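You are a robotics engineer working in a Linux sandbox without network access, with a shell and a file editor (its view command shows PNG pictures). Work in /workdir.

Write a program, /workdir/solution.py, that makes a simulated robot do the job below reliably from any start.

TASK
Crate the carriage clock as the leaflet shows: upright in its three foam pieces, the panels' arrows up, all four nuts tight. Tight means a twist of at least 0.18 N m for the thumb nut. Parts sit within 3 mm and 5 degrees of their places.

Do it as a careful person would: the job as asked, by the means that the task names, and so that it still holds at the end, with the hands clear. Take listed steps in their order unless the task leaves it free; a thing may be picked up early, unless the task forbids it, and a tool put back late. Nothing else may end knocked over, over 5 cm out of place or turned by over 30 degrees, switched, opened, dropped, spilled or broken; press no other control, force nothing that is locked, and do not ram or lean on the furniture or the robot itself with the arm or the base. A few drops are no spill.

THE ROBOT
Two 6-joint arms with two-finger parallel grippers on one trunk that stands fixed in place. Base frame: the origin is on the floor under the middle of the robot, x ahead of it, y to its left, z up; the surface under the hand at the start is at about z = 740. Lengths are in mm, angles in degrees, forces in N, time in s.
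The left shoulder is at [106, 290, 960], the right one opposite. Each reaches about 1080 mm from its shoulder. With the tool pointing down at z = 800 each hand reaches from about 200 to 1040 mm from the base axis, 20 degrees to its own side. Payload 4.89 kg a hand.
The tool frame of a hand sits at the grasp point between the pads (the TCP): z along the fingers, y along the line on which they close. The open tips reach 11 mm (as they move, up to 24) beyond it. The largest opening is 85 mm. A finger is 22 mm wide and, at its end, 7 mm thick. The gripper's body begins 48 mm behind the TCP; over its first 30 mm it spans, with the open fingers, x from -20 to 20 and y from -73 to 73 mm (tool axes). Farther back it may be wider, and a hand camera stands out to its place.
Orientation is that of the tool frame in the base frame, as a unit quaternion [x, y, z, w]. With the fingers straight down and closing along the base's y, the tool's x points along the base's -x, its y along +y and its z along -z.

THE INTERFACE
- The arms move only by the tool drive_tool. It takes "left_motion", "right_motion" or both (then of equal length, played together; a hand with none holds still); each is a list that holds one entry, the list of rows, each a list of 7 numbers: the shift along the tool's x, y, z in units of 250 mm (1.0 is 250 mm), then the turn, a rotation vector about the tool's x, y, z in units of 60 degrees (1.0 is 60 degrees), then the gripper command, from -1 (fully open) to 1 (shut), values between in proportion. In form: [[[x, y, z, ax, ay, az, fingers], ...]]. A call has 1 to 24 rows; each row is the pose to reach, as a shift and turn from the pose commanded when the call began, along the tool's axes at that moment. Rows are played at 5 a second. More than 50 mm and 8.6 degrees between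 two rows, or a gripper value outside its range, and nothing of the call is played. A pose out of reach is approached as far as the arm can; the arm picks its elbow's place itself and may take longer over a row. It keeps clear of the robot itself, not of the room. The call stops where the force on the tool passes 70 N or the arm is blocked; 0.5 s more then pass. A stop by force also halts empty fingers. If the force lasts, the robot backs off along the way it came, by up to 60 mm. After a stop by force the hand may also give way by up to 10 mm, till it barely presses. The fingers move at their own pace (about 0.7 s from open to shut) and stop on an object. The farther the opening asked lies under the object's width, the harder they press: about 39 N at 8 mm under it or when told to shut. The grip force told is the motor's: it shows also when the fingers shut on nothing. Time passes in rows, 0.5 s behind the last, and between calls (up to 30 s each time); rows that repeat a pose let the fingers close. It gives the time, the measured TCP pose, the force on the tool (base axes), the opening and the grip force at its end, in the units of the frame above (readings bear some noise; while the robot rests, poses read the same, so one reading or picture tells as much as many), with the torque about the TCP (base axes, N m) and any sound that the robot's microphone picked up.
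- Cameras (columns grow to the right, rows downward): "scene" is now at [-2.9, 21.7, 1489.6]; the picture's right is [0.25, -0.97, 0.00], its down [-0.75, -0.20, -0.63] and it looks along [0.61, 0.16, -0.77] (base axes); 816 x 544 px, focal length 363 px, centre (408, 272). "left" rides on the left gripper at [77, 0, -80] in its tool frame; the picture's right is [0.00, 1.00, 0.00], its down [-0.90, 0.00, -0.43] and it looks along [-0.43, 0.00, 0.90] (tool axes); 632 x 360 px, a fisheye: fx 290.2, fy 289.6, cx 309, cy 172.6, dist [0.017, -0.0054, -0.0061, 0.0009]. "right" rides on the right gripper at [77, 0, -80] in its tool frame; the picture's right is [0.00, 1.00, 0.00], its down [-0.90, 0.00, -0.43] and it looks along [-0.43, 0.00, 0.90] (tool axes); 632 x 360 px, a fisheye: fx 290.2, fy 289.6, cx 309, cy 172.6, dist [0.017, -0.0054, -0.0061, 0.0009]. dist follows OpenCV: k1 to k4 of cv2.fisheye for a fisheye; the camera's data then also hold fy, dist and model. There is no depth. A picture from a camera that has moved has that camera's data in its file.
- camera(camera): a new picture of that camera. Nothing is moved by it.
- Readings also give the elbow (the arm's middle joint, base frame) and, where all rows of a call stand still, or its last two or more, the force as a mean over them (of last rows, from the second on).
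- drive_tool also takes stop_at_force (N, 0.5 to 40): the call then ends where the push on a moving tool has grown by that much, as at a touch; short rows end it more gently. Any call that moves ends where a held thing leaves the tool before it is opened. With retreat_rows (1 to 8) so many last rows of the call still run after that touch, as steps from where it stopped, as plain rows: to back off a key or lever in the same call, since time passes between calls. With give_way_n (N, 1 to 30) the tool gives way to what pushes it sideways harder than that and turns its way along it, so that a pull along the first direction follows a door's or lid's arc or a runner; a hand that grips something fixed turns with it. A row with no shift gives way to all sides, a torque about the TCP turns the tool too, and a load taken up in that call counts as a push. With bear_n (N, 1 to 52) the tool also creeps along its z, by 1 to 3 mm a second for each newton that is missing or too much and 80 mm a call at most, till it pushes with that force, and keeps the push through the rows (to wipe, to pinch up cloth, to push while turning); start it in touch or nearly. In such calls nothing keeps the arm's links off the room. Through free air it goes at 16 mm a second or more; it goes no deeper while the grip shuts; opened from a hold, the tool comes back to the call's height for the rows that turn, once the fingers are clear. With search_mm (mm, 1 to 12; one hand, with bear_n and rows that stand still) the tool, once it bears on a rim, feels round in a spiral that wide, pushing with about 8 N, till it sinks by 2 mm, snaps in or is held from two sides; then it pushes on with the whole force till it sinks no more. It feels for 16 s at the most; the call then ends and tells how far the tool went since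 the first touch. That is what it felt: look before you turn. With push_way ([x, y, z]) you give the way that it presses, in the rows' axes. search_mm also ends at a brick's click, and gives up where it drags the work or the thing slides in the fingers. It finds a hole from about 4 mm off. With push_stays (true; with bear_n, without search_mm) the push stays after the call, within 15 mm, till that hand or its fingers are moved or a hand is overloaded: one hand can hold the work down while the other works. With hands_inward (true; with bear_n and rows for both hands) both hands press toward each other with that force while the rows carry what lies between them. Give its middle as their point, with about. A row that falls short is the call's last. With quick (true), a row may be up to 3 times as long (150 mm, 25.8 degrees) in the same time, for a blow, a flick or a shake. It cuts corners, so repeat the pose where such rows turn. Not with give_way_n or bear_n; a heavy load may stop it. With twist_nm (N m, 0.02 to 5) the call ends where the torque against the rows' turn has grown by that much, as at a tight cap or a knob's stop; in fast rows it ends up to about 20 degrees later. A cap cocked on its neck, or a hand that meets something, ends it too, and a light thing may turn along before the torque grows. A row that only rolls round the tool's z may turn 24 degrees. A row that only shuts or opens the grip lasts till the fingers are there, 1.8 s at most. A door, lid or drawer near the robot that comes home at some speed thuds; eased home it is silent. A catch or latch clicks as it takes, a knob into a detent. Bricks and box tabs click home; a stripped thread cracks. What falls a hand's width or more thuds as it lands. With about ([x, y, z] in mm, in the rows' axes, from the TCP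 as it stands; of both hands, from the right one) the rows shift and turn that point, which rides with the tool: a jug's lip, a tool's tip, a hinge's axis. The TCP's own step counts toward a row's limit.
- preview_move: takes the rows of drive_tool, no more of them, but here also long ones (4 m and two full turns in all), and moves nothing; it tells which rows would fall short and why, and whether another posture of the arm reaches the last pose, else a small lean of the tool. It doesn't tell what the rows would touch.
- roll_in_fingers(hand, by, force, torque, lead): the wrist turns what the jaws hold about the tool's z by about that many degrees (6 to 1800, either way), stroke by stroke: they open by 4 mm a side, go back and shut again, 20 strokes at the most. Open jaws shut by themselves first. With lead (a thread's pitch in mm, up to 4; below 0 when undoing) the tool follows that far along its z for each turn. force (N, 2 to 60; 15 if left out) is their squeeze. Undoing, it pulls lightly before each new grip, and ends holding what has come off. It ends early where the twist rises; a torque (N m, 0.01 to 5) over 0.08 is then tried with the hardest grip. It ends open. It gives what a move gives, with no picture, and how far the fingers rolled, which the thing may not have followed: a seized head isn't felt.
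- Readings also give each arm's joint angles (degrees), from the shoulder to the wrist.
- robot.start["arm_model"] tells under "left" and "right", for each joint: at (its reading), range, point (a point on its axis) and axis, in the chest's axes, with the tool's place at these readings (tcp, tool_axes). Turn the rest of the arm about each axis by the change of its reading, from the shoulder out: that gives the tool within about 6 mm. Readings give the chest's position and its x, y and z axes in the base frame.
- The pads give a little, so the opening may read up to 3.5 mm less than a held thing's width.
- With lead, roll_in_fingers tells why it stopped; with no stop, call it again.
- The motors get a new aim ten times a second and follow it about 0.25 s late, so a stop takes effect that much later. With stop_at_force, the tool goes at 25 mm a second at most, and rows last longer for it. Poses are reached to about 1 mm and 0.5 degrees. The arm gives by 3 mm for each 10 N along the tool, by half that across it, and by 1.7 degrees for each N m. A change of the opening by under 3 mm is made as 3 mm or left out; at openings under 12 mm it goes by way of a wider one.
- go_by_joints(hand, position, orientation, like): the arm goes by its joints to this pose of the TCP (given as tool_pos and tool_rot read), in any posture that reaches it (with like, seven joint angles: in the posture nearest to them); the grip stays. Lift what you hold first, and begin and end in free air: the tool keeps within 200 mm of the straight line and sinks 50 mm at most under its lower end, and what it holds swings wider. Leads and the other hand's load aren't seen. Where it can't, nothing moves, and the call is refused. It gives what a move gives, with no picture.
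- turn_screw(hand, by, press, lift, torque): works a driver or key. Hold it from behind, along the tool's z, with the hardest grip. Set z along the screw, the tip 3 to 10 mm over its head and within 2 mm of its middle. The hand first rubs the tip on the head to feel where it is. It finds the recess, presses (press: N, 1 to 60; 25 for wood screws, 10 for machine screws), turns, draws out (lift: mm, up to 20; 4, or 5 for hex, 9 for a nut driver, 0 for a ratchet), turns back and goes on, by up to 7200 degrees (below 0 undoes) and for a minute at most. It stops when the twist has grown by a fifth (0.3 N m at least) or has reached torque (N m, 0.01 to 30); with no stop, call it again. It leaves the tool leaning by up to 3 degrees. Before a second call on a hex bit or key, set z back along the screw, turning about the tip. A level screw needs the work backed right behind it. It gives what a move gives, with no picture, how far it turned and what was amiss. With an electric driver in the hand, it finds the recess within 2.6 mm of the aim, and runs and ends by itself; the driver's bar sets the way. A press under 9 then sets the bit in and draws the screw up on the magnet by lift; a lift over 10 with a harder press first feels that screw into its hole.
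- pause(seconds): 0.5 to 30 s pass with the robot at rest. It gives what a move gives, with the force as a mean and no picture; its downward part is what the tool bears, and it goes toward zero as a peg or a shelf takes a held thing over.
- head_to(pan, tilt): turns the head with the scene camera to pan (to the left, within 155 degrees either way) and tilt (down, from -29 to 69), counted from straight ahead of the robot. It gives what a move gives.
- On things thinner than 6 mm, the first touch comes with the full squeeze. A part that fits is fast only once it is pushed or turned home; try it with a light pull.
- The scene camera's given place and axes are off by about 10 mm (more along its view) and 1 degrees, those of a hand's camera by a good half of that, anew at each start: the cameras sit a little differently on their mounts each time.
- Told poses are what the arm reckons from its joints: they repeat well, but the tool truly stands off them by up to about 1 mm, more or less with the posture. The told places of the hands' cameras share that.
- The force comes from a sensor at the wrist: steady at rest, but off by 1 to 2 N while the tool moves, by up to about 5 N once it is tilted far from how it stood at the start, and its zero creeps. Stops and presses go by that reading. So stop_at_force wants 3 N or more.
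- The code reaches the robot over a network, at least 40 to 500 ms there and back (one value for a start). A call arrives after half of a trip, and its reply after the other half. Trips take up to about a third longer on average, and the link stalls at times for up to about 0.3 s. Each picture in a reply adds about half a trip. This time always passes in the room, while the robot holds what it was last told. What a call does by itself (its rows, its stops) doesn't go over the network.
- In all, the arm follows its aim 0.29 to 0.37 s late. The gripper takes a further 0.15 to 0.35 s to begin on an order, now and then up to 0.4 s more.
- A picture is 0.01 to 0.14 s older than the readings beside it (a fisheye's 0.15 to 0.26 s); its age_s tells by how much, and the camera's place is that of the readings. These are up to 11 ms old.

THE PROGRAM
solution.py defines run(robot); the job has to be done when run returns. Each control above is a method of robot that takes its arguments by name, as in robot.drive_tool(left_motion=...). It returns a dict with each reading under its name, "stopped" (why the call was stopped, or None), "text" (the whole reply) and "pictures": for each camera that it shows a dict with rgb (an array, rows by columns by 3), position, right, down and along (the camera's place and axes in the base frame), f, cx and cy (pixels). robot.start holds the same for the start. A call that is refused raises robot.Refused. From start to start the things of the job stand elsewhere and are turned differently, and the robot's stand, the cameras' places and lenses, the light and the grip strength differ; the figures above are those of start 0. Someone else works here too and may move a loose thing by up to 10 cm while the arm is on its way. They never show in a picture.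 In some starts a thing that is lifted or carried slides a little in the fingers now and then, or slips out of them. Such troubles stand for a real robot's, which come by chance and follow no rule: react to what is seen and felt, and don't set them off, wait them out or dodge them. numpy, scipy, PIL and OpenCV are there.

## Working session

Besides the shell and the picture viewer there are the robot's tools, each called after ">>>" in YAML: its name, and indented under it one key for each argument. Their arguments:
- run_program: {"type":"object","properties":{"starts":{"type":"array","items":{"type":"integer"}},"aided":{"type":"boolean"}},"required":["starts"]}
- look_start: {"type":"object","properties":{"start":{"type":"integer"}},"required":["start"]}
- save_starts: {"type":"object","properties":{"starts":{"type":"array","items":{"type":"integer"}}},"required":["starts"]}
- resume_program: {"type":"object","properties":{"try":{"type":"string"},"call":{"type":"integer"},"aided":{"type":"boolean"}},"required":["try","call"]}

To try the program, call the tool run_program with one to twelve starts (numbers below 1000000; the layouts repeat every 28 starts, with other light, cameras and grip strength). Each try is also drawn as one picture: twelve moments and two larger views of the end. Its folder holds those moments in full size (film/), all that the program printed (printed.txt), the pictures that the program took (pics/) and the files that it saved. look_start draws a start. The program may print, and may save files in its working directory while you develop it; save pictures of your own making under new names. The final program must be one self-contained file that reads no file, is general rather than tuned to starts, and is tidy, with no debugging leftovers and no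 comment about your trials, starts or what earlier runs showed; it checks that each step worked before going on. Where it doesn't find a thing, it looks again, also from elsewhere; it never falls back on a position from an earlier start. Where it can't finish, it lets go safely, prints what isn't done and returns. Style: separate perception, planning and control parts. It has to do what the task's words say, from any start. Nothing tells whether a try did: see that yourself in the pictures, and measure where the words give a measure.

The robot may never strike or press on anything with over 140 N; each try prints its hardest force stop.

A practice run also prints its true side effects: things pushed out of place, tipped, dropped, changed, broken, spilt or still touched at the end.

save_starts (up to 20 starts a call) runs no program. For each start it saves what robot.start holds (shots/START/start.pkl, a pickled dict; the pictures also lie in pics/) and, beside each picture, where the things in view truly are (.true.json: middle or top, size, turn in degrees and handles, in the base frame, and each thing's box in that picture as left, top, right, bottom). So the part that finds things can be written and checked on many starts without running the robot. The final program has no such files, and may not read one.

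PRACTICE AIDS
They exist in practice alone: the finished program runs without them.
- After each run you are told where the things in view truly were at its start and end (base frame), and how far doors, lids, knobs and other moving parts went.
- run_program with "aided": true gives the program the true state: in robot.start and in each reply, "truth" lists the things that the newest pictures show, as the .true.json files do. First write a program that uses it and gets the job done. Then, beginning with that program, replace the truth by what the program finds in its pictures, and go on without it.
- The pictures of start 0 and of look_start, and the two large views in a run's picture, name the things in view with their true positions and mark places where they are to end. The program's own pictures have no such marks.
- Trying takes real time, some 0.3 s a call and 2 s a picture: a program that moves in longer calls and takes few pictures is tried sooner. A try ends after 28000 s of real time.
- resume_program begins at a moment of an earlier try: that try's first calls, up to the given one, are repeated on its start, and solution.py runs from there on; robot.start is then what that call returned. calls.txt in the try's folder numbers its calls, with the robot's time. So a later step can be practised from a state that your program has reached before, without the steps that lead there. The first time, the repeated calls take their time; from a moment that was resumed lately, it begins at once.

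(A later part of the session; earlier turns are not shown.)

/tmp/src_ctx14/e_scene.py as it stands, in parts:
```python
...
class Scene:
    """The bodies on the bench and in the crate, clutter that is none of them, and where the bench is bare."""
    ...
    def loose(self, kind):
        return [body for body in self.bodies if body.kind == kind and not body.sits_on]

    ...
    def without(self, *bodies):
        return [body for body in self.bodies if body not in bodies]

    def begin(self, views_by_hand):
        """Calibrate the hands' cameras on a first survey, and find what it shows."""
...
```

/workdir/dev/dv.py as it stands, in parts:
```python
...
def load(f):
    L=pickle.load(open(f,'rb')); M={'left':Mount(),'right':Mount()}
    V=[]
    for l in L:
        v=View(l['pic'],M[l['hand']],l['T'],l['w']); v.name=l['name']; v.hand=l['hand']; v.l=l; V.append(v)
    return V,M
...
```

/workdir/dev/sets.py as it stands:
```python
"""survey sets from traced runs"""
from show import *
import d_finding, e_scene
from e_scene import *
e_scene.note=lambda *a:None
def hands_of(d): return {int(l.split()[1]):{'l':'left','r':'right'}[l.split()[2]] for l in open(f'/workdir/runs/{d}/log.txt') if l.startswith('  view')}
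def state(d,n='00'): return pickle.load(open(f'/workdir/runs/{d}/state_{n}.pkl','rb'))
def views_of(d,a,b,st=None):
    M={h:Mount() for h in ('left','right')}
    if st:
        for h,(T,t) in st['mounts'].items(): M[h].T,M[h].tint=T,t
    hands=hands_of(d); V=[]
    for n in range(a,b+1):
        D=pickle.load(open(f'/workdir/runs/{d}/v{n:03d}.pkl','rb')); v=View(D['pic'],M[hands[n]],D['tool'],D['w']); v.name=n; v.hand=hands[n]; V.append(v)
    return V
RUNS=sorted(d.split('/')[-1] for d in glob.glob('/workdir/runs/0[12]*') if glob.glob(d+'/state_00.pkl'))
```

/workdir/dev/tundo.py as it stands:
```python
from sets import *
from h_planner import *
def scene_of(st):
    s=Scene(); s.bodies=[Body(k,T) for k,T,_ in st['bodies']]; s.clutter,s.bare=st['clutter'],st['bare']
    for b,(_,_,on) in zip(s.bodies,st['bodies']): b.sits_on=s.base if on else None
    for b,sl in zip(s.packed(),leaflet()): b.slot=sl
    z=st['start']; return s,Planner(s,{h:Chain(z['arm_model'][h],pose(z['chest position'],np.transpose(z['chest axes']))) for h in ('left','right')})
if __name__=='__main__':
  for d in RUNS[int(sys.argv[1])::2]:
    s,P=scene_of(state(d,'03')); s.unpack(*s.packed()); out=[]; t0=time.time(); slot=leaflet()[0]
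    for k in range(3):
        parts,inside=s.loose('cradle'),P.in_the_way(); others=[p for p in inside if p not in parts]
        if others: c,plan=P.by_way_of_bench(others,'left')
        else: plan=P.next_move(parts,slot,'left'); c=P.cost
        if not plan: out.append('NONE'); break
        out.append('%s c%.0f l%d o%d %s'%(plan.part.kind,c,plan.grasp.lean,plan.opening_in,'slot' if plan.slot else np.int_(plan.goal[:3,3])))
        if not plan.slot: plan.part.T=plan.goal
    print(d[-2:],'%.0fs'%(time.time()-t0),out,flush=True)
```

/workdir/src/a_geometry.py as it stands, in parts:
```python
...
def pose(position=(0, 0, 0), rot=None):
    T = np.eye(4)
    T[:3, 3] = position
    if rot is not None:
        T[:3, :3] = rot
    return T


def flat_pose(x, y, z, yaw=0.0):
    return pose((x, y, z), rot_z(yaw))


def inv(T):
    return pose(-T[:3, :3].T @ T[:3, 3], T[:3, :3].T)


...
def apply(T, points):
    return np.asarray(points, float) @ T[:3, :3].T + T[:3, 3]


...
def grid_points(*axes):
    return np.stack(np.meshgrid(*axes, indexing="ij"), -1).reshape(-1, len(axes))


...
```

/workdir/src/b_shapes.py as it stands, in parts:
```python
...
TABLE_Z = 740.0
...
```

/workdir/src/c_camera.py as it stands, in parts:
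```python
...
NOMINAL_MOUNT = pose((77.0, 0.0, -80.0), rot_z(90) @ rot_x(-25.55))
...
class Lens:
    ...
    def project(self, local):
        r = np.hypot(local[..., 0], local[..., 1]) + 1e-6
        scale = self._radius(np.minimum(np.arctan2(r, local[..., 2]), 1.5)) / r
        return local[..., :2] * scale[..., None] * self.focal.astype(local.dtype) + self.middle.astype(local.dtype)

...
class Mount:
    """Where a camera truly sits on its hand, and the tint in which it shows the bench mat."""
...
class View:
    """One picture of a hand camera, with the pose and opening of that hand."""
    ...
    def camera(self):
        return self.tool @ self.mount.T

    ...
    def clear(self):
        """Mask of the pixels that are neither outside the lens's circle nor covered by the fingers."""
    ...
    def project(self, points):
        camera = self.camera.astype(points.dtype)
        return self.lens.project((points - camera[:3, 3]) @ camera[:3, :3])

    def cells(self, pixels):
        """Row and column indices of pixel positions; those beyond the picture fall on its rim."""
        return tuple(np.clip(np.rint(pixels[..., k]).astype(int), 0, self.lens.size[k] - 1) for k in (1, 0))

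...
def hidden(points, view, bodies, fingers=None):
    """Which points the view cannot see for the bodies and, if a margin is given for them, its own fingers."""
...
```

```bash
cd /workdir && cat dev/trace.py dev/head.py | head -150; grep -n "tilt_of" dev/*.py | cut -c1-80
```

```text
import os, pickle, time, traceback, builtins
np.set_printoptions(suppress=True,precision=2,linewidth=170)
LOG=open('log.txt','w'); T0=time.time(); JOB=[None]; NC=[0]; NV=[0]; PENDING=[]
def note(*a): builtins.print(*[round(float(x),2) if isinstance(x,(float,np.floating)) else x for x in a],file=LOG,flush=True)
def snapshot(job):
    s=job.scene
    return dict(bodies=[(b.kind,b.T,bool(b.sits_on)) for b in s.bodies],clutter=s.clutter,bare=s.bare,mounts={h:(a.mount.T,a.mount.tint) for h,a in job.arms.items()},
        grips={h:a.grip for h,a in job.arms.items()},arm=job.arm and job.arm.side,to_do=len(job.to_do),surveys=job.surveys,call=NC[0],start=job.start0)
def flush_views():
    job=JOB[0]
    for name,pic,v,load in PENDING:
        pickle.dump(dict(pic=pic,tool=v.tool,w=v.opening,mount=(v.mount.T,v.mount.tint),bodies=[(b.kind,b.world,False) for b in job.scene.bodies]+([(load.kind,load.T,True)] if load else [])),open(name,'wb'))
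    PENDING.clear()
_call=Link.call; CMD={}; GOAL={}; _print=builtins.print; NP=[0]
def print(*a):
    note('PRINT',*a); NP[0]+=1
    if NP[0]<3 or str(a[0]).startswith(('Not done','The clock','Stopped','Trace')): _print(*a)
def L(x): return '['+' '.join('%.1f'%v for v in x)+']'
def call(self,name,**kw):
    flush_views()
    for h,a in JOB[0].arms.items(): CMD.setdefault(h,a.tool)
    r=_call(self,name,**kw); NC[0]+=1
    if name!='camera':
        h='left' if 'left_motion' in kw or kw.get('hand')=='left' else 'right'; err=''
        for g,a in JOB[0].arms.items():
            if g+'_motion' in kw and not r['stopped'] and 'bear_n' not in kw:
                row=np.array(kw[g+'_motion'][0][-1]); CMD[g]=CMD[g]@pose(row[:3]*250,spin(row[3:6]*60))
                if g==h and g in GOAL: err='e%s c%s a%.1f'%(L((a.tool-GOAL[g])[:3,3]),L((a.tool-CMD[g])[:3,3]),gap(a.tool,GOAL[g])[1])
            elif g==h: CMD[g]=a.tool
        opts=' '.join('%s=%s'%(k.replace('stop_at_force','saf'),v) for k,v in kw.items() if 'motion' not in k and k not in('hand','push_way'))
        extra={k:v for k,v in r.items() if not k.startswith(('left','right','chest','head','stopped','stops so')) and k not in('t','text','pictures','truth')}
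        stop=(r['stopped'] or '').replace('the force on the tool changed by as much as was asked','TOUCH').replace('stopped in row ','r').split('; the commanded')[0]
        note('   #%d'%NC[0],name[:5],h[0],opts,len(kw.get(h+'_motion',[[]])[0]),'t',r['t'],L(r[h+'_tool_pos']),'F'+L(r[h+'_force']),'w',r[h+'_grip_width'],r[h+'_finger_force'],stop[:150],extra or '',err,'M',r[h+'_ft_torque'])
    self.last=r
    return r
Link.call=call
_rows=Arm.rows
def rows(self,path): GOAL[self.side]=path[-1]; return _rows(self,path)
Arm.rows=rows
_look=Arm.look
def look(self):
    v=_look(self); NV[0]+=1; note('  view',NV[0],self.side[0])
    PENDING.append(('v%03d.pkl'%NV[0],self.link.last['pictures'][self.side],v,self.load)); return v
Arm.look=look
def wrap_method(cls,name,before=None,after=None):
    f=getattr(cls,name)
    def g(self,*a,**k):
        if before: before(self,*a,**k)
        try: r=f(self,*a,**k)
        except Setback as e:
            if name in('fetch','insert','check','stand_on_bench'): note('SETBACK',name,e)
            raise
        if after: after(self,r,*a,**k)
        return r
    setattr(cls,name,g)
def on_pack(job,slot):
    n=job.slots.index(slot); note('=====',n,slot.kind,'call',NC[0],'t',job.link.readings['t'],'real %.0f'%(time.time()-T0)); pickle.dump(snapshot(job),open('state_%02d%s.pkl'%(n,'_%d'%NC[0] if os.path.exists('state_%02d.pkl'%n) else ''),'wb'))
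def on_fetch(job,p):
    note('== plan',p.part.kind,p.side,'slot' if p.slot else 'bench %s'%p.goal[:3,3],np.int_(p.part.centre),'tilt %.0f'%tilt_of(p.part.world),'lean',p.grasp.lean,'heading %.0f'%heading_of(p.pick),'open',p.opening_in,p.opening_out,'cost',getattr(job.planner,'cost',0))
def on_found(sc,r,*a,**k):
    note('FOUND lacking',{k:sc.lacking(k) for k in LOOKS if sc.lacking(k)},'low',[(b.kind,round(b.worth,2),tuple(np.int_(b.centre).tolist())) for b in sc.bodies if getattr(b,'worth',1)<SURE and not b.sits_on])
wrap_method(Job,'pack',on_pack); wrap_method(Job,'fetch',on_fetch)
for n in ('insert','check','stand_on_bench'): wrap_method(Job,n)
wrap_method(Scene,'begin',None,on_found); wrap_method(Scene,'search',None,on_found)
_init=Job.__init__
def init(self,robot):
    JOB[0]=self
    if RESUME:
        st=pickle.load(open(RESUME,'rb')); 
        for k in ('arm_model','chest position','chest axes'): robot.start.setdefault(k,st['start'][k])
    _init(self,robot); self.start0={k:v for k,v in robot.start.items() if k in('arm_model','chest position','chest axes')}
    if RESUME:
        s=self.scene; s.bodies=[Body(k,T) for k,T,_ in st['bodies']]; s.clutter,s.bare=st['clutter'],st['bare']
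        for b,(_,_,on) in zip(s.bodies,st['bodies']): b.sits_on=s.base if on else None
        for b,sl in zip(s.packed(),self.slots): b.slot=sl; assert b.kind==sl.kind
        for h,a in self.arms.items(): a.mount.T,a.mount.tint=st['mounts'][h]; a.grip=st['grips'][h]
        self.arm=self.arms.get(st['arm']); self.surveys=st['surveys']; NC[0]=st['call']
        s.begin=lambda views:None; survey=self.survey
        def skip(): self.survey=survey
        self.survey=skip
Job.__init__=init
_pack=Job.pack
def pack(self,slot):
    if self.slots.index(slot)>=STOP: raise Unfinished('dev stop')
    return _pack(self,slot)
Job.pack=pack
_run=run
def run(robot):
    try: _run(robot)
    except Exception:
        note(traceback.format_exc()); print(traceback.format_exc()[-600:])
    flush_views(); note('END t',JOB[0].link.readings['t'],'real %.0f'%(time.time()-T0)); pickle.dump(snapshot(JOB[0]),open('state_end.pkl','wb'))
import pickle, time, json, os
np.set_printoptions(suppress=True,precision=2,linewidth=170)
KIND={'crate base':'base','foam cradle':'cradle','foam collar':'collar','foam pad':'pad','carriage clock':'clock','corner post':'post','side panel':'panel','crate top':'top','clamp bar':'bar'}
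LOG=open('log.txt','w')
def note(*a): print(*a,file=LOG,flush=True)
class Rec:
    def __init__(s,robot): s.robot=robot; s.start=robot.start; s.n=0; s.Refused=robot.Refused
    def __getattr__(s,name):
        def f(**kw):
            r=getattr(s.robot,name)(**kw); s.n+=1
            if name!='camera':
                h='left' if 'left_motion' in kw or kw.get('hand')=='left' else 'right'
                note('   #%d'%s.n,name[:5],h[0],{k:v for k,v in kw.items() if 'motion' not in k and k!='hand'} or '',len(kw.get(h+'_motion',[[]])[0]),'t',r['t'],r[h+'_tool_pos'],'F',r[h+'_force'],'M',r[h+'_ft_torque'],'w',r[h+'_grip_width'],r[h+'_finger_force'],r['stopped'] or '', {k:v for k,v in r.items() if not k.startswith(('left','right','chest','head')) and k not in('t','text','stopped','pictures','truth')} or '')
            return r
        return f
NV=[0]
def dump(view,bodies,name):
    NV[0]+=1
    pickle.dump((view.rgb,view.lens.__dict__,view.mount.T,view.tool,view.opening,[(b.kind,b.T,b.on_hand) for b in bodies]),open('v%03d_%s.pkl'%(NV[0],name),'wb'))
    note('  view',NV[0],name)
def in_hand_cov(held,spread):
    A=inv(held.T); Ad=np.zeros((6,6)); R=A[:3,:3]; p=A[:3,3]
    Ad[:3,:3]=R; Ad[3:,3:]=R; Ad[:3,3:]=np.radians(np.array([[0,-p[2],p[1]],[p[2],0,-p[0]],[-p[1],p[0],0]])@R)
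    return Ad@np.diag(np.square(spread))@Ad.T
GR={'cradle':(0,-44.25,37.5,34,18),'collar':(0,-44.25,37.5,54,12),'clock':(0,0,47,67,30),'post':(0,0,30,55,19),'panel':(0,0,6,109,19),'pad':(0,0,33,20,17),'top':(0,0,18,20,12.5),'bar':(0,0,24,12,10.5),'nut':(0,0,28,14,12)}
dev/tfind.py:14:    tilt=tilt_of(b.world); dt=min(abs(tilt-t['tilt']),abs(180-ti
dev/trace.py:59:    note('== plan',p.part.kind,p.side,'slot' if p.slot else 'ben
dev/vs.py:19:                print(s,b.kind,np.int_(b.centre),'tilt %.0f'%tilt_o
dev/x_drops2.py:32:                    result='NO PLAN %s'%[(np.int_(b.centre).t
dev/x_drops2.py:36:                result='ok (tilt %.0f)'%tilt_of(plan.part.T);
```

```bash
cd /workdir && cat >> /tmp/tilt.py <<'EOF'
EOF
sed -i 's/^def L(x): return/def tilt_of(T): return math.degrees(math.acos(np.clip(T[2,2],-1,1)))\ndef L(x): return/' dev/trace.py && grep -n "def tilt_of" dev/trace.py; dev/py dev/build.py --final && python3 dev/unused.py; grep -n "# dev\|note(\|traceback" solution.py; head -30 solution.py; diff -r /tmp/src_ctx14 src; sed -n 290,330p src/d_finding.py
```

```text
18:def tilt_of(T): return math.degrees(math.acos(np.clip(T[2,2],-1,1)))
built 2622 lines
unused ['_', '__post_init__']
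undefined []
long []
['                print(f"{slot.kind}: {setback}")', '        print(f"Stopped: {trouble}.")', '    print("Not done: " + ", ".join(slot.kind for slot in job.to_do) if job.to_do else "The clock is crated.")']
"""Crates the carriage clock as the leaflet shows.

Perception matches the edges of each part's shape with the pictures of the hand cameras and keeps
a scene of what is where. Planning chooses the hand, the grasp and a route over everything.
Control packs one part after the other, checks each step, and after a setback looks again and retries.
"""
import contextlib
import itertools
import math
from collections import Counter
from dataclasses import dataclass, replace
from functools import cached_property, lru_cache

import cv2
import numpy as np
from scipy import ndimage
from scipy.linalg import block_diag
from scipy.spatial import cKDTree
from scipy.spatial.transform import Rotation


# ======================================================================
# Geometry (mm and degrees; a pose is a 4 x 4 matrix)
# ======================================================================

UP = np.array([0.0, 0.0, 1.0])
DOWN = np.diag([-1.0, 1.0, -1.0])     # fingers down, camera on the robot's side


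def unit(v):
diff -r /tmp/src_ctx14/a_geometry.py src/a_geometry.py
0a1,6
> """Crates the carriage clock as the leaflet shows.
> 
> Perception matches the edges of each part's shape with the pictures of the hand cameras and keeps
> a scene of what is where. Planning chooses the hand, the grasp and a route over everything.
> Control packs one part after the other, checks each step, and after a setback looks again and retries.
> """
90,93d95
< def tilt_of(T):
<     return math.degrees(math.acos(np.clip(T[2, 2], -1, 1)))
< 
< 
112,121d113
< 
< 
< def frame_with_z(z, x_hint=(1.0, 0.0, 0.0)):
<     """A rotation with the given z axis and its x axis nearest to the hint."""
<     z = unit(z)
<     x = np.asarray(x_hint, float) - z * np.dot(x_hint, z)
<     if np.linalg.norm(x) < 1e-3:
<         x = np.cross(z, (0.0, 1.0, 0.1))
<     x = unit(x)
<     return np.column_stack([x, np.cross(z, x), z])
diff -r /tmp/src_ctx14/b_shapes.py src/b_shapes.py
98c98,99
<                     self.ridges.append([np.array([t, planes[1][j], planes[2][k]]) @ axes for t in (lo, hi)] + [normals[0]])
---
>                     ends = [np.array([t, planes[1][j], planes[2][k]]) @ axes for t in (lo, hi)]
>                     self.ridges.append(ends + [normals[0]])
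diff -r /tmp/src_ctx14/c_camera.py src/c_camera.py
212c212,213
<     keep[keep] = ~hidden(probes, view, screens, {"fingers": None, "panel": 1.0 - 1.3 * body.on_hand}.get(body.kind, 1.0))
---
>     margin = {"fingers": None, "panel": 1.0 - 1.3 * body.on_hand}.get(body.kind, 1.0)
>     keep[keep] = ~hidden(probes, view, screens, margin)
diff -r /tmp/src_ctx14/h_planner.py src/h_planner.py
226c226,228
<         if joints is None or chain.solve(tools[-2]) is None or self.lifted(side, tools[0], load, Skyline(others)) is None:
---
>         if joints is None or chain.solve(tools[-2]) is None:
>             return math.inf
>         if self.lifted(side, tools[0], load, Skyline(others)) is None:
355,357c357,359
<         """The best way to take hold of a packed part, a post beside the panels in its grooves; None if there is none."""
<         options = []
<         for (cost, plan), aside in itertools.product(self.picks([part], busy), (-17, 17) if part.kind == "post" else (0,)):
---
>         """The best way, or None, to take hold of a packed part; of a post, beside the panels in its grooves."""
>         options, asides = [], (-17, 17) if part.kind == "post" else (0,)
>         for (cost, plan), aside in itertools.product(self.picks([part], busy), asides):
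diff -r /tmp/src_ctx14/j_job.py src/j_job.py
10a11,12
> VIEWPOINTS = ((0, -50, 1010), (-80, 50, 1000), (-40, 90, 1020),      # heading, way back and z of the tool
>               (0, 40, 970), (40, 90, 1020), (80, 50, 1000))
142c144
<         for heading, back, z in ((0, -50, 1010), (-80, 50, 1000), (-40, 90, 1020), (0, 40, 970), (40, 90, 1020), (80, 50, 1000)):
---
>         for heading, back, z in VIEWPOINTS:
325c327,328
<         end = min((1, -1), key=lambda end: self.planner.awkward(arm.side, self.aim(plan, panel_by_corner(end, 0, 0, top, 6))))
---
>         tilted = {end: self.aim(plan, panel_by_corner(end, 0, 0, top, 6)) for end in (1, -1)}
>         end = min(tilted, key=lambda end: self.planner.awkward(arm.side, tilted[end]))
            stacks = guesses_on_lines(shape, self.lines[fresh], 15 if tumbles else 90)
        likely = []
        for stack in stacks:
            stack, kept = set_down(kind, stack)
            heights = heights_of(shape, stack)
            stack = stack[kept | tumbles & (heights > -5) & (heights < highest)]
            likely.append(stack)
        stack = np.concatenate(likely)
        stack = stack[np.unique(np.rint(self.signature(shape, stack) / 3), axis=0, return_index=True)[1]]
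        stack = stack[np.argsort(-self.promise(kind, stack, known, 24))[:6000]]
        free = inside_share(place_all(stack, shape.inner[:16]), known, -1.0) < 0.2
        stack = stack[np.argsort(-self.promise(kind, stack, known, 96) * free)[:1500]]
        return stack[distinct(self.signature(shape, stack), 5.0)]

    @staticmethod
    def signature(shape, stack):
        """Numbers that are alike for poses that fill the same room."""
        arms = stack[:, :3, :3] * (shape.bounds[1] - shape.centre)
        spread = (arms @ arms.transpose(0, 2, 1))[:, [0, 1, 2, 0, 0, 1], [0, 1, 2, 1, 2, 2]] / shape.radius
        twist = (np.abs(arms[:, :2]).sum(2) if shape.ridges else np.zeros((len(stack), 0)))
        return np.hstack([place_all(stack, shape.centre[None])[:, 0], spread, twist])

    def settle(self, body, known, colour_needed=0.77, handicap=0.0):
        """Fit a guess to the views; tells its merit."""
        views = best_views(body, self.views, 6)
        for reaches in ((5, 3), (3, 2)):
            level, kept = set_down(body.kind, body.T[None])
            body.T = level[0]
            spread = LOOKS[body.kind].spread if kept[0] else FREE
            if reaches[0] > 3:
                climb(body, views, np.minimum(spread, (4, 4, 4, 3, 3, 3)))
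            else:
                turn_right_way(body, views, known, handicap)
            fit({body: spread}, views, known, reaches=reaches)
        return merit(body, views, known, colour_needed)

    def distrust(self, body):
        """What speaks against a find: that it reaches into the bench, or was doubted before."""
        points = apply(body.T, body.shape.inner[:40])[None]
        doubts = sum(inside_share(points, [other], 3.0)[0] > 0.6 for other in self.doubted if other.kind == body.kind)
        return 0.1 * doubts + 0.04 * max(0.0, -4 - heights_of(body.shape, body.T[None])[0])
```

>>> run_program:
  starts: [207,211,212,215,216,217]

```text
start 207: the program ran to its end; ended at 1945 s after 560 calls; force stops 0; side effects: none; picture: runs/029_start207/film.png
truly, at the start (base frame, mm): crate base middle [625.0, 45.0, 826.0], turned -90.0 degrees; foam cradle middle [518.0, 238.0, 757.0], turned -91.0 degrees; foam collar middle [781.0, 405.0, 767.0], turned -8.0 degrees; foam pad middle [499.0, 431.0, 750.0], turned 117.0 degrees; carriage clock middle [664.0, 187.0, 778.0], turned -13.0 degrees; corner post middle [477.0, 5.0, 795.0], turned -157.0 degrees; side panel middle [495.0, -319.0, 800.0], turned -92.0 degrees; corner post middle [491.0, -194.0, 803.0], turned 0.0 degrees; side panel middle [535.0, -320.0, 800.0], turned -92.0 degrees; corner post middle [559.0, -194.0, 803.0], turned 90.0 degrees; side panel middle [575.0, -321.0, 800.0], turned -92.0 degrees; corner post middle [599.0, -69.0, 777.0], turned -90.0 degrees; side panel middle [615.0, -323.0, 800.0], turned -92.0 degrees; crate top middle [756.0, -322.0, 750.0], turned -90.0 degrees; clamp bar middle [630.0, -140.0, 746.0], turned -90.0 degrees; clamp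 bar middle [688.0, -140.0, 746.0], turned -90.0 degrees
truly, at the end (base frame, mm): crate base middle [623.0, 46.0, 826.0], turned -90.0 degrees; corner post middle [689.0, -23.0, 821.0], turned 91.0 degrees; side panel middle [554.0, 47.0, 820.0], turned 90.0 degrees; corner post middle [554.0, 115.0, 821.0], turned -91.0 degrees; corner post middle [553.0, -23.0, 821.0], turned -2.0 degrees; side panel middle [621.0, -23.0, 820.0], turned -180.0 degrees; crate top middle [624.0, 46.0, 886.0], turned -90.0 degrees; clamp bar middle [555.0, 46.0, 888.0], turned 90.0 degrees; clamp bar middle [691.0, 45.0, 888.0], turned 89.0 degrees; thumb nut middle [690.0, -22.0, 901.0], turned 128.0 degrees; thumb nut middle [554.0, -22.0, 901.0], turned -86.0 degrees; thumb nut middle [555.0, 114.0, 901.0], turned 125.0 degrees; thumb nut middle [691.0, 114.0, 901.0], turned -79.0 degrees; label middle [584.0, -775.0, 815.0], turned -90.0 degrees; white lead middle [569.0, 690.0, 742.0]; label feeder middle [621.0, -775.0, 777.0], turned -90.0 degrees
The clock is crated.

start 211: the program ran to its end; ended at 2040 s after 643 calls; force stops 0; side effects: none; picture: runs/029_start211/film.png
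truly, at the start (base frame, mm): crate base middle [625.0, 45.0, 826.0], turned -90.0 degrees; foam cradle middle [532.0, 266.0, 757.0], turned -87.0 degrees; foam collar middle [762.0, 384.0, 767.0], turned 13.0 degrees; foam pad middle [552.0, 454.0, 750.0], turned -163.0 degrees; carriage clock middle [659.0, 209.0, 778.0], turned -162.0 degrees; corner post middle [462.0, -63.0, 795.0], turned 161.0 degrees; side panel middle [468.0, -364.0, 800.0], turned -91.0 degrees; corner post middle [507.0, -278.0, 797.0], turned 84.0 degrees; side panel middle [507.0, -369.0, 801.0], turned -91.0 degrees; corner post middle [564.0, -229.0, 803.0], turned 86.0 degrees; side panel middle [548.0, -365.0, 800.0], turned -91.0 degrees; corner post middle [569.0, -162.0, 803.0], turned 176.0 degrees; side panel middle [588.0, -366.0, 800.0], turned -91.0 degrees; crate top middle [751.0, -331.0, 750.0], turned -93.0 degrees; clamp bar middle [624.0, -169.0, 746.0], turned -93.0 degrees; clamp bar middle [699.0, -141.0, 746.0], turned -90.0 degrees
truly, at the end (base frame, mm): crate base middle [624.0, 47.0, 826.0], turned -92.0 degrees; corner post middle [554.0, -19.0, 821.0], turned 0.0 degrees; side panel middle [622.0, -20.0, 820.0], turned 179.0 degrees; corner post middle [690.0, -22.0, 821.0], turned 88.0 degrees; side panel middle [556.0, 48.0, 820.0], turned -92.0 degrees; corner post middle [558.0, 117.0, 821.0], turned -91.0 degrees; crate top middle [624.0, 47.0, 886.0], turned -92.0 degrees; clamp bar middle [693.0, 44.0, 888.0], turned -92.0 degrees; clamp bar middle [557.0, 48.0, 888.0], turned -91.0 degrees; thumb nut middle [690.0, -23.0, 901.0], turned -125.0 degrees; thumb nut middle [694.0, 113.0, 901.0], turned -106.0 degrees; thumb nut middle [554.0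, -19.0, 901.0], turned 8.0 degrees; thumb nut middle [558.0, 117.0, 901.0], turned 167.0 degrees; label middle [584.0, -775.0, 815.0], turned -90.0 degrees; white lead middle [569.0, 690.0, 742.0]; label feeder middle [621.0, -775.0, 777.0], turned -90.0 degrees
panel: the panel did not go in
The clock is crated.

start 212: the program ran to its end; ended at 2024 s after 609 calls; force stops 0; side effects: none; picture: runs/029_start212/film.png
truly, at the start (base frame, mm): crate base middle [625.0, -5.0, 826.0], turned -90.0 degrees; foam cradle middle [551.0, 200.0, 757.0], turned -102.0 degrees; foam collar middle [748.0, 370.0, 767.0], turned -41.0 degrees; foam pad middle [569.0, 410.0, 750.0], turned -89.0 degrees; carriage clock middle [679.0, 212.0, 778.0], turned 83.0 degrees; corner post middle [491.0, -43.0, 795.0], turned 124.0 degrees; side panel middle [489.0, -396.0, 800.0], turned -91.0 degrees; corner post middle [512.0, -307.0, 795.0], turned -141.0 degrees; side panel middle [533.0, -397.0, 800.0], turned -91.0 degrees; corner post middle [559.0, -269.0, 803.0], turned 81.0 degrees; side panel middle [569.0, -397.0, 800.0], turned -91.0 degrees; corner post middle [557.0, -123.0, 795.0], turned 99.0 degrees; side panel middle [609.0, -398.0, 800.0], turned -91.0 degrees; crate top middle [815.0, -359.0, 750.0], turned -88.0 degrees; clamp bar middle [621.0, -206.0, 746.0], turned -93.0 degrees; clamp bar middle [674.0, -208.0, 746.0], turned -95.0 degrees
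truly, at the end (base frame, mm): crate base middle [621.0, -4.0, 826.0], turned -93.0 degrees; corner post middle [549.0, -68.0, 821.0], turned -3.0 degrees; side panel middle [553.0, 0.0, 820.0], turned -93.0 degrees; corner post middle [685.0, -76.0, 821.0], turned 86.0 degrees; side panel middle [617.0, -72.0, 820.0], turned 177.0 degrees; corner post middle [557.0, 68.0, 821.0], turned -94.0 degrees; crate top middle [621.0, -4.0, 886.0], turned -94.0 degrees; clamp bar middle [554.0, 1.0, 888.0], turned 86.0 degrees; clamp bar middle [688.0, -7.0, 888.0], turned 87.0 degrees; thumb nut middle [557.0, 68.0, 901.0], turned -166.0 degrees; thumb nut middle [549.0, -67.0, 901.0], turned -132.0 degrees; thumb nut middle [693.0, 60.0, 901.0], turned 171.0 degrees; thumb nut middle [685.0, -75.0, 901.0], turned 68.0 degrees; label middle [584.0, -825.0, 815.0], turned -90.0 degrees; white lead middle [569.0, 746.0, 742.0]; white lead middle [569.0, 640.0, 742.0]
clock: the clock is not where it was
nut: something lies over the nut
The clock is crated.

start 215: the program ran to its end; ended at 1931 s after 559 calls; force stops 0; side effects: none; picture: runs/029_start215/film.png
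truly, at the start (base frame, mm): crate base middle [675.0, 145.0, 826.0], turned -90.0 degrees; foam cradle middle [591.0, 367.0, 757.0], turned -90.0 degrees; foam collar middle [836.0, 509.0, 767.0], turned 97.0 degrees; foam pad middle [607.0, 543.0, 750.0], turned -69.0 degrees; carriage clock middle [714.0, 394.0, 778.0], turned -25.0 degrees; corner post middle [551.0, -73.0, 803.0], turned -97.0 degrees; side panel middle [599.0, -294.0, 800.0], turned -83.0 degrees; corner post middle [531.0, -149.0, 803.0], turned 35.0 degrees; side panel middle [639.0, -289.0, 800.0], turned -83.0 degrees; corner post middle [584.0, -160.0, 803.0], turned 18.0 degrees; side panel middle [679.0, -284.0, 800.0], turned -83.0 degrees; corner post middle [634.0, -6.0, 755.0], turned -8.0 degrees; side panel middle [718.0, -279.0, 800.0], turned -83.0 degrees; crate top middle [883.0, -196.0, 750.0], turned -168.0 degrees; clamp bar middle [696.0, -86.0, 746.0], turned -90.0 degrees; clamp bar middle [738.0, -40.0, 746.0], turned -90.0 degrees
truly, at the end (base frame, mm): crate base middle [673.0, 145.0, 826.0], turned -90.0 degrees; corner post middle [742.0, 78.0, 821.0], turned 91.0 degrees; side panel middle [605.0, 147.0, 820.0], turned -89.0 degrees; corner post middle [605.0, 214.0, 821.0], turned -90.0 degrees; corner post middle [605.0, 77.0, 821.0], turned 90.0 degrees; side panel middle [672.0, 78.0, 820.0], turned 0.0 degrees; crate top middle [673.0, 145.0, 886.0], turned -90.0 degrees; clamp bar middle [742.0, 146.0, 888.0], turned 90.0 degrees; clamp bar middle [606.0, 145.0, 888.0], turned 90.0 degrees; thumb nut middle [605.0, 213.0, 901.0], turned -89.0 degrees; thumb nut middle [742.0, 78.0, 901.0], turned 26.0 degrees; thumb nut middle [741.0, 214.0,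 901.0], turned -24.0 degrees; thumb nut middle [606.0, 77.0, 901.0], turned -143.0 degrees; label middle [634.0, -675.0, 815.0], turned -90.0 degrees; yellow lead middle [619.0, 684.0, 742.0]; label feeder middle [671.0, -675.0, 777.0], turned -90.0 degrees
The clock is crated.

start 216: the program ran to its end; ended at 1859 s after 532 calls; force stops 0; side effects: none; picture: runs/029_start216/film.png
truly, at the start (base frame, mm): crate base middle [625.0, 95.0, 826.0], turned -90.0 degrees; foam cradle middle [550.0, 320.0, 757.0], turned 3.0 degrees; foam collar middle [670.0, 507.0, 767.0], turned 14.0 degrees; foam pad middle [506.0, 473.0, 750.0], turned -94.0 degrees; carriage clock middle [668.0, 350.0, 778.0], turned 55.0 degrees; corner post middle [484.0, -18.0, 795.0], turned 66.0 degrees; side panel middle [489.0, -301.0, 800.0], turned -96.0 degrees; corner post middle [500.0, -170.0, 803.0], turned 19.0 degrees; side panel middle [529.0, -305.0, 800.0], turned -96.0 degrees; corner post middle [483.0, -125.0, 803.0], turned -148.0 degrees; side panel middle [569.0, -310.0, 800.0], turned -96.0 degrees; corner post middle [566.0, -126.0, 803.0], turned 144.0 degrees; side panel middle [609.0, -314.0, 800.0], turned -96.0 degrees; crate top middle [739.0, -286.0, 750.0], turned -89.0 degrees; clamp bar middle [625.0, -96.0, 746.0], turned -94.0 degrees; clamp bar middle [688.0, -90.0, 746.0], turned -90.0 degrees
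truly, at the end (base frame, mm): crate base middle [622.0, 95.0, 826.0], turned -91.0 degrees; corner post middle [688.0, 26.0, 821.0], turned 87.0 degrees; side panel middle [620.0, 27.0, 820.0], turned 179.0 degrees; corner post middle [552.0, 28.0, 821.0], turned 0.0 degrees; side panel middle [553.0, 95.0, 820.0], turned 89.0 degrees; corner post middle [554.0, 165.0, 821.0], turned -90.0 degrees; crate top middle [622.0, 94.0, 886.0], turned -91.0 degrees; clamp bar middle [690.0, 94.0, 888.0], turned -91.0 degrees; clamp bar middle [554.0, 96.0, 888.0], turned -91.0 degrees; thumb nut middle [691.0, 162.0, 901.0], turned -32.0 degrees; thumb nut middle [688.0, 26.0, 901.0], turned -137.0 degrees; thumb nut middle [552.0, 28.0, 901.0], turned -57.0 degrees; thumb nut middle [555.0, 164.0, 901.0], turned 165.0 degrees; label middle [584.0, -725.0, 815.0], turned -90.0 degrees; label feeder middle [621.0, -725.0, 777.0], turned -90.0 degrees; white lead middle [569.0, 740.0, 742.0]
The clock is crated.

start 217: the program ran to its end; ended at 1928 s after 557 calls; force stops 0; side effects: none; picture: runs/029_start217/film.png
truly, at the start (base frame, mm): crate base middle [575.0, 46.0, 826.0], turned -90.0 degrees; foam cradle middle [490.0, 250.0, 757.0], turned -90.0 degrees; foam collar middle [738.0, 416.0, 767.0], turned 45.0 degrees; foam pad middle [505.0, 437.0, 750.0], turned -24.0 degrees; carriage clock middle [599.0, 222.0, 778.0], turned 164.0 degrees; corner post middle [408.0, -141.0, 795.0], turned -7.0 degrees; side panel middle [438.0, -332.0, 800.0], turned -100.0 degrees; corner post middle [512.0, -77.0, 785.0], turned -83.0 degrees; side panel middle [477.0, -339.0, 800.0], turned -100.0 degrees; corner post middle [495.0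, -219.0, 803.0], turned -138.0 degrees; side panel middle [517.0, -346.0, 800.0], turned -100.0 degrees; corner post middle [427.0, -88.0, 795.0], turned 122.0 degrees; side panel middle [556.0, -353.0, 800.0], turned -100.0 degrees; crate top middle [765.0, -323.0, 750.0], turned 96.0 degrees; clamp bar middle [580.0, -140.0, 746.0], turned -90.0 degrees; clamp bar middle [632.0, -283.0, 746.0], turned 85.0 degrees
truly, at the end (base frame, mm): crate base middle [571.0, 44.0, 826.0], turned -93.0 degrees; corner post middle [506.0, 115.0, 821.0], turned -92.0 degrees; side panel middle [568.0, -25.0, 820.0], turned 178.0 degrees; corner post middle [636.0, -28.0, 821.0], turned 89.0 degrees; side panel middle [503.0, 46.0, 820.0], turned -92.0 degrees; corner post middle [500.0, -22.0, 821.0], turned -4.0 degrees; crate top middle [572.0, 43.0, 886.0], turned -93.0 degrees; clamp bar middle [504.0, 46.0, 888.0], turned 87.0 degrees; clamp bar middle [640.0, 40.0, 888.0], turned 87.0 degrees; thumb nut middle [507.0, 115.0, 901.0], turned -110.0 degrees; thumb nut middle [500.0, -21.0, 901.0], turned 74.0 degrees; thumb nut middle [636.0, -28.0, 901.0], turned 57.0 degrees; thumb nut middle [643.0, 108.0, 901.0], turned 55.0 degrees; label middle [534.0, -775.0, 815.0], turned -90.0 degrees; white lead middle [519.0, 690.0, 742.0]; label feeder middle [571.0, -775.0, 777.0], turned -90.0 degrees
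bar: the bar left the fingers
The clock is crated.
```

```bash
cd /workdir && ls runs/029_start207 runs/029_start207/film && ls runs/029_start207/pics | wc -l && tail -12 runs/029_start207/calls.txt | cut -c1-250 && cat dev/tarrows.py && cat dev/thidden.py && df -h /workdir | tail -1
```

```text
runs/029_start207:
calls.txt
film
film.png
pics
printed.txt
solution.py

runs/029_start207/film:
00_0s.png
01_35s.png
02_124s.png
03_183s.png
04_259s.png
05_408s.png
06_560s.png
07_862s.png
08_1009s.png
09_1228s.png
10_1659s.png
11_1945s.png
330
549 1761.2 s camera
550 1763.4 s drive_tool
551 1765.8 s drive_tool
552 1767.4 s drive_tool
553 1833.9 s roll_in_fingers
554 1835.0 s drive_tool
555 1899.9 s roll_in_fingers
556 1934.8 s roll_in_fingers
557 1936.9 s drive_tool
558 1939.9 s drive_tool
559 1940.1 s camera
560 1945.2 s drive_tool
from tundo import *
by={}
for d in RUNS: by[int(d.split('start')[1])%28]=d
print(sorted(by), [k for k in range(28) if k not in by])
rows=[]
for k in sorted(by):
    d=by[k]; st=state(d,'00'); s,P=scene_of(st)
    try: V=views_of(d,1,24,st)
    except Exception as e: print(d,e); continue
    tiles=[]
    for p in s.loose('panel'):
        best=None
        for v in V:
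            e=apply(inv(p.T),v.camera[:3,3]); sg=np.sign(e[1])
            pts=apply(p.T,grid_points(np.linspace(-30,30,7),(3.3*sg,),np.linspace(25,90,8)))
            vis=(v.clear[v.cells(v.project(pts))]&~hidden(pts,v,s.without(p))).mean()
            w=vis*(abs(e[1])/np.linalg.norm(e-(0,0,55))**2)**.7
            if best is None or w>best[0]: best=(w,v,sg)
        w,v,sg=best
        G=grid_points(np.linspace(109,0,76),(3*sg,),np.linspace(-58,58,80))[:,::-1]
        px=v.project(apply(p.T,G)).astype(np.float32).reshape(76,80,2)
        t=cv2.remap(v.rgb,px,None,cv2.INTER_LINEAR); t=np.clip(t*(170/np.percentile(t,90)),0,255).astype(np.uint8)
        tiles.append(np.pad(t,((2,2),(2,2),(0,0))))
    while len(tiles)<4: tiles.append(np.zeros_like(tiles[0]))
    r=np.hstack(tiles+[np.zeros((80,30,3),np.uint8)]); cv2.putText(r,str(k),(338,40),0,.5,(255,255,0),1); rows.append(r)
while len(rows)%4: rows.append(np.zeros_like(rows[0]))
im=np.vstack([np.hstack(rows[i:i+4]) for i in range(0,len(rows),4)])
cv2.imwrite('/tmp/a.png',cv2.resize(im[...,::-1],None,fx=1.3,fy=1.3))
"""free fit of the parts that the top hides, from the last pictures that show them"""
from tundo import *
import re
for d in sorted(x.split('/')[-1] for x in glob.glob('/workdir/runs/%s_*'%sys.argv[1])):
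    slot=None; seen={}
    for l in open(f'/workdir/runs/{d}/log.txt'):
        if l.startswith('====='): slot=int(l.split()[1])
        if l.startswith('  view'): last=int(l.split()[1])
        if l.startswith('  seated') and slot is not None: seen[slot]=last
    if 11 not in seen: continue
    out=[]
    for n,kinds in ((6,('cradle','clock','collar')),(9,('clock','collar')),(10,('clock','collar')),(11,('pad',))):
        st=state(d,'%02d'%(n+1)); s,P=scene_of(st); V=views_of(d,seen[n],seen[n],st)
        if n==6: V+=views_of(d,seen[5],seen[5],st)
        s.track_crate(V)
        for _ in range(2): fit({s.base:(1,1,.5,.08,.08,.5),**{p:((3,3,.3,.1,.1,3) if p.kind in kinds else SEATED) for p in s.packed()}},V,s.bodies,reaches=(6,4,3,2))
        out+=['%s%s'%(k[:3],np.round(twist_between(p.slot.T,p.T)[[0,1,5]],1)) for k in kinds for p in s.packed(k)]+['|']
    print(d[-3:],*out,flush=True)
/dev/vda        252G   11G   71G  13% /
```

View /workdir/runs/029_start207/film.png

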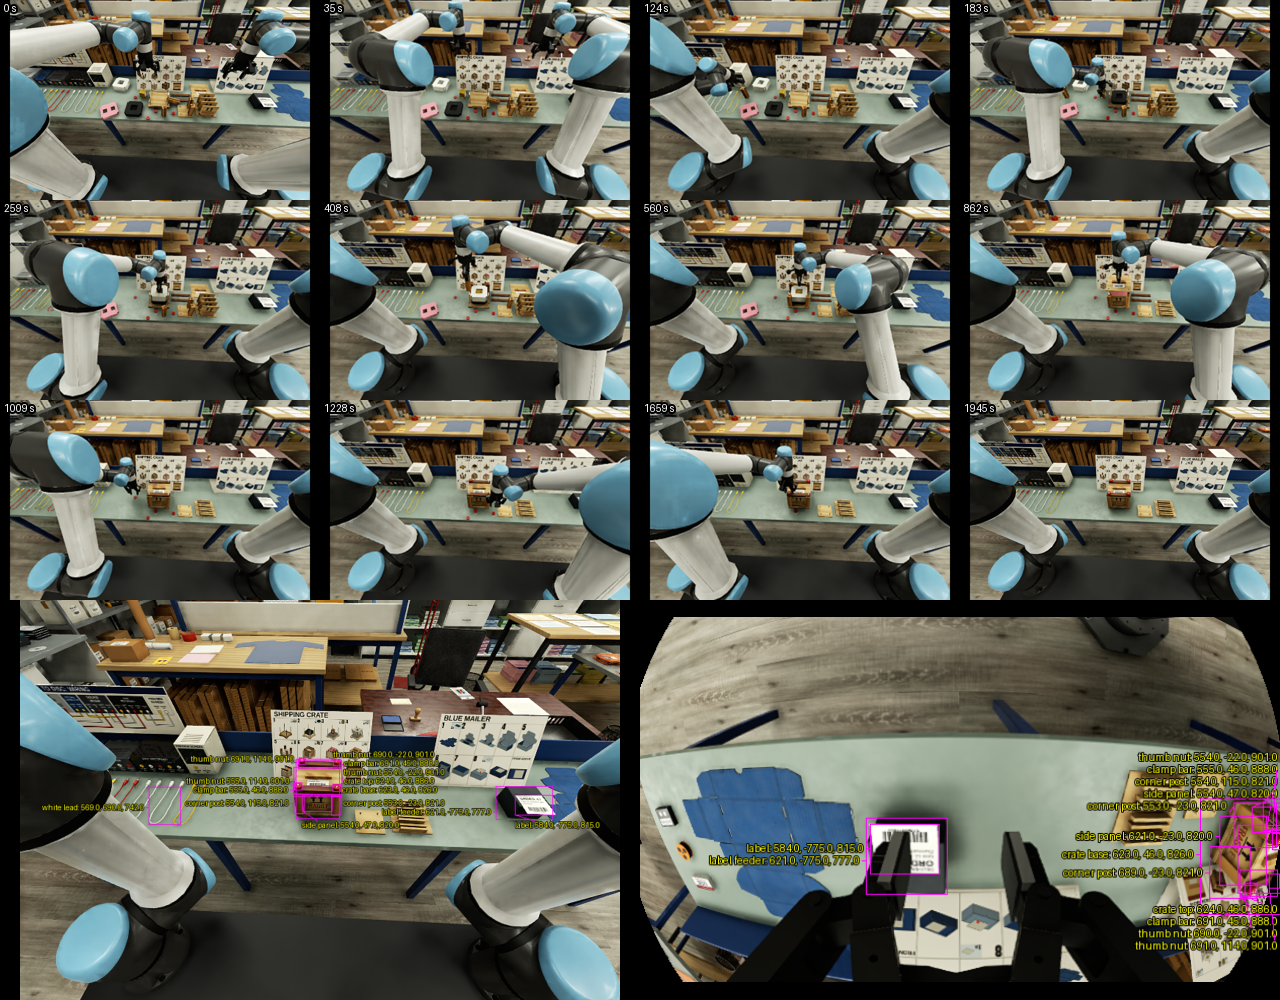

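```bash
cd /workdir && ls runs/029_start207/pics | head -8 && ls runs/029_start207/pics | tail -4 && cat runs/029_start207/pics/$(ls runs/029_start207/pics | tail -2 | head -1) && cat dev/tundo.py | head -40; for s in 207 211 212 215 216 217; do echo $s $(grep -c roll_in runs/029_start$s/calls.txt); done
```

```text
000_left.json
000_left.png
000_right.json
000_right.png
000_scene.json
000_scene.png
002_left.json
002_left.png
608_left.json
608_left.png
619_left.json
619_left.png
{"position": [480.1, -3.9, 1063.6], "right": [0.2633, 0.9647, 0.0093], "down": [0.8702, -0.2417, 0.4293], "along": [0.4163, -0.1049, -0.9031], "f": 290.2, "cx": 309.0, "cy": 172.6, "fy": 289.6, "dist": [0.017, -0.0054, -0.0061, 0.0009], "model": "fisheye", "age_s": 0.259}from sets import *
from h_planner import *
def scene_of(st):
    s=Scene(); s.bodies=[Body(k,T) for k,T,_ in st['bodies']]; s.clutter,s.bare=st['clutter'],st['bare']
    for b,(_,_,on) in zip(s.bodies,st['bodies']): b.sits_on=s.base if on else None
    for b,sl in zip(s.packed(),leaflet()): b.slot=sl
    z=st['start']; return s,Planner(s,{h:Chain(z['arm_model'][h],pose(z['chest position'],np.transpose(z['chest axes']))) for h in ('left','right')})
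if __name__=='__main__':
  for d in RUNS[int(sys.argv[1])::2]:
    s,P=scene_of(state(d,'03')); s.unpack(*s.packed()); out=[]; t0=time.time(); slot=leaflet()[0]
    for k in range(3):
        parts,inside=s.loose('cradle'),P.in_the_way(); others=[p for p in inside if p not in parts]
        if others: c,plan=P.by_way_of_bench(others,'left')
        else: plan=P.next_move(parts,slot,'left'); c=P.cost
        if not plan: out.append('NONE'); break
        out.append('%s c%.0f l%d o%d %s'%(plan.part.kind,c,plan.grasp.lean,plan.opening_in,'slot' if plan.slot else np.int_(plan.goal[:3,3])))
        if not plan.slot: plan.part.T=plan.goal
    print(d[-2:],'%.0fs'%(time.time()-t0),out,flush=True)
207 12
211 12
212 12
215 12
216 12
217 13
```

```bash
cd /workdir && cat > dev/tfinal.py <<'EOF'
"""tfinal.py RUN start:x,y,yaw ...: from a final-build run's own pictures: rack panels' faces, and the crate's stages"""
import sys,glob,json
from h_planner import *
def views(d,lo=0,hi=10**6):
    out=[]
    for f in sorted(glob.glob(d+'/pics/*_[lr]*.json')):
        n=int(f.split('/')[-1].split('_')[0])
        if not lo<=n<=hi or 'true' in f: continue
        p=json.load(open(f)); p['rgb']=cv2.imread(f[:-4]+'png')[...,::-1]
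        R=np.column_stack([p[k] for k in('right','down','along')])
        tool=pose(p['position'],R)@inv(NOMINAL_MOUNT)
        v=View(p,Mount(),tool,85); v.n=n; v.side=f.split('_')[-1][0]; out.append(v)
    return out
rows=[]
for a in sys.argv[2:]:
    st=a.split(':')[0]; d=glob.glob('/workdir/runs/%s_start%s'%(sys.argv[1],st))[0]
    V=views(d,1,10**6); first=V[:24]
    s=Scene(); by={h:[v for v in first if v.side==h] for h in 'lr'}
    for h,own in by.items():
        m=Mount()
        for v in V:
            if v.side==h: v.mount=m
    s.begin(list(by.values()))
    tiles=[]
    for p in s.loose('panel'):
        best=None
        for v in first:
            e=apply(inv(p.T),v.camera[:3,3]); sg=np.sign(e[1])
            pts=apply(p.T,grid_points(np.linspace(-30,30,7),(3.3*sg,),np.linspace(25,90,8)))
            vis=(v.clear[v.cells(v.project(pts))]&~hidden(pts,v,s.without(p))).mean()
            w=vis*(abs(e[1])/np.linalg.norm(e-(0,0,55))**2)**.7
            if best is None or w>best[0]: best=(w,v,sg)
        w,v,sg=best
        G=grid_points(np.linspace(109,0,110),(3*sg,),np.linspace(-58,58,116))[:,::-1]
        px=v.project(apply(p.T,G)).astype(np.float32).reshape(110,116,2)
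        t=cv2.remap(v.rgb,px,None,cv2.INTER_LINEAR); t=np.clip(t*(170/np.percentile(t,90)),0,255).astype(np.uint8)
        tiles.append(cv2.resize(np.pad(t,((2,2),(2,2),(0,0))),(150,150)))
    while len(tiles)<4: tiles.append(np.zeros_like(tiles[0]))
    # top-down rectified views of the crate at some stages: nearest pictures over the crate
    x,y,yaw=map(float,a.split(':')[1].split(',')); B=flat_pose(x,y,TABLE_Z,yaw)
    over=[v for v in V[24:] if np.linalg.norm(v.tool[:2,3]-(x,y))<110]
    for share in (0.12,0.42,0.6,0.75,1.0):
        v=over[min(len(over)-1,int(share*len(over)))]
        G=grid_points(np.linspace(110,-110,150),np.linspace(-110,110,150),(115,))[:,[1,0,2]]
        px=v.project(apply(B,G)).astype(np.float32).reshape(150,150,2)
        tiles.append(cv2.remap(v.rgb,px,None,cv2.INTER_LINEAR))
    r=np.ascontiguousarray(np.hstack(tiles)); cv2.putText(r,st,(4,14),0,.5,(255,255,0),1); rows.append(r)
cv2.imwrite('/tmp/a.png',np.vstack(rows)[...,::-1])
EOF
time dev/py dev/tfinal.py 029 207:623,46,-90 211:624,47,-92 212:621,-4,-93 215:673,145,-90 216:622,95,-91 217:571,44,-93
```

```text
real	3m35.373s
user	3m44.849s
sys	0m2.673s
```

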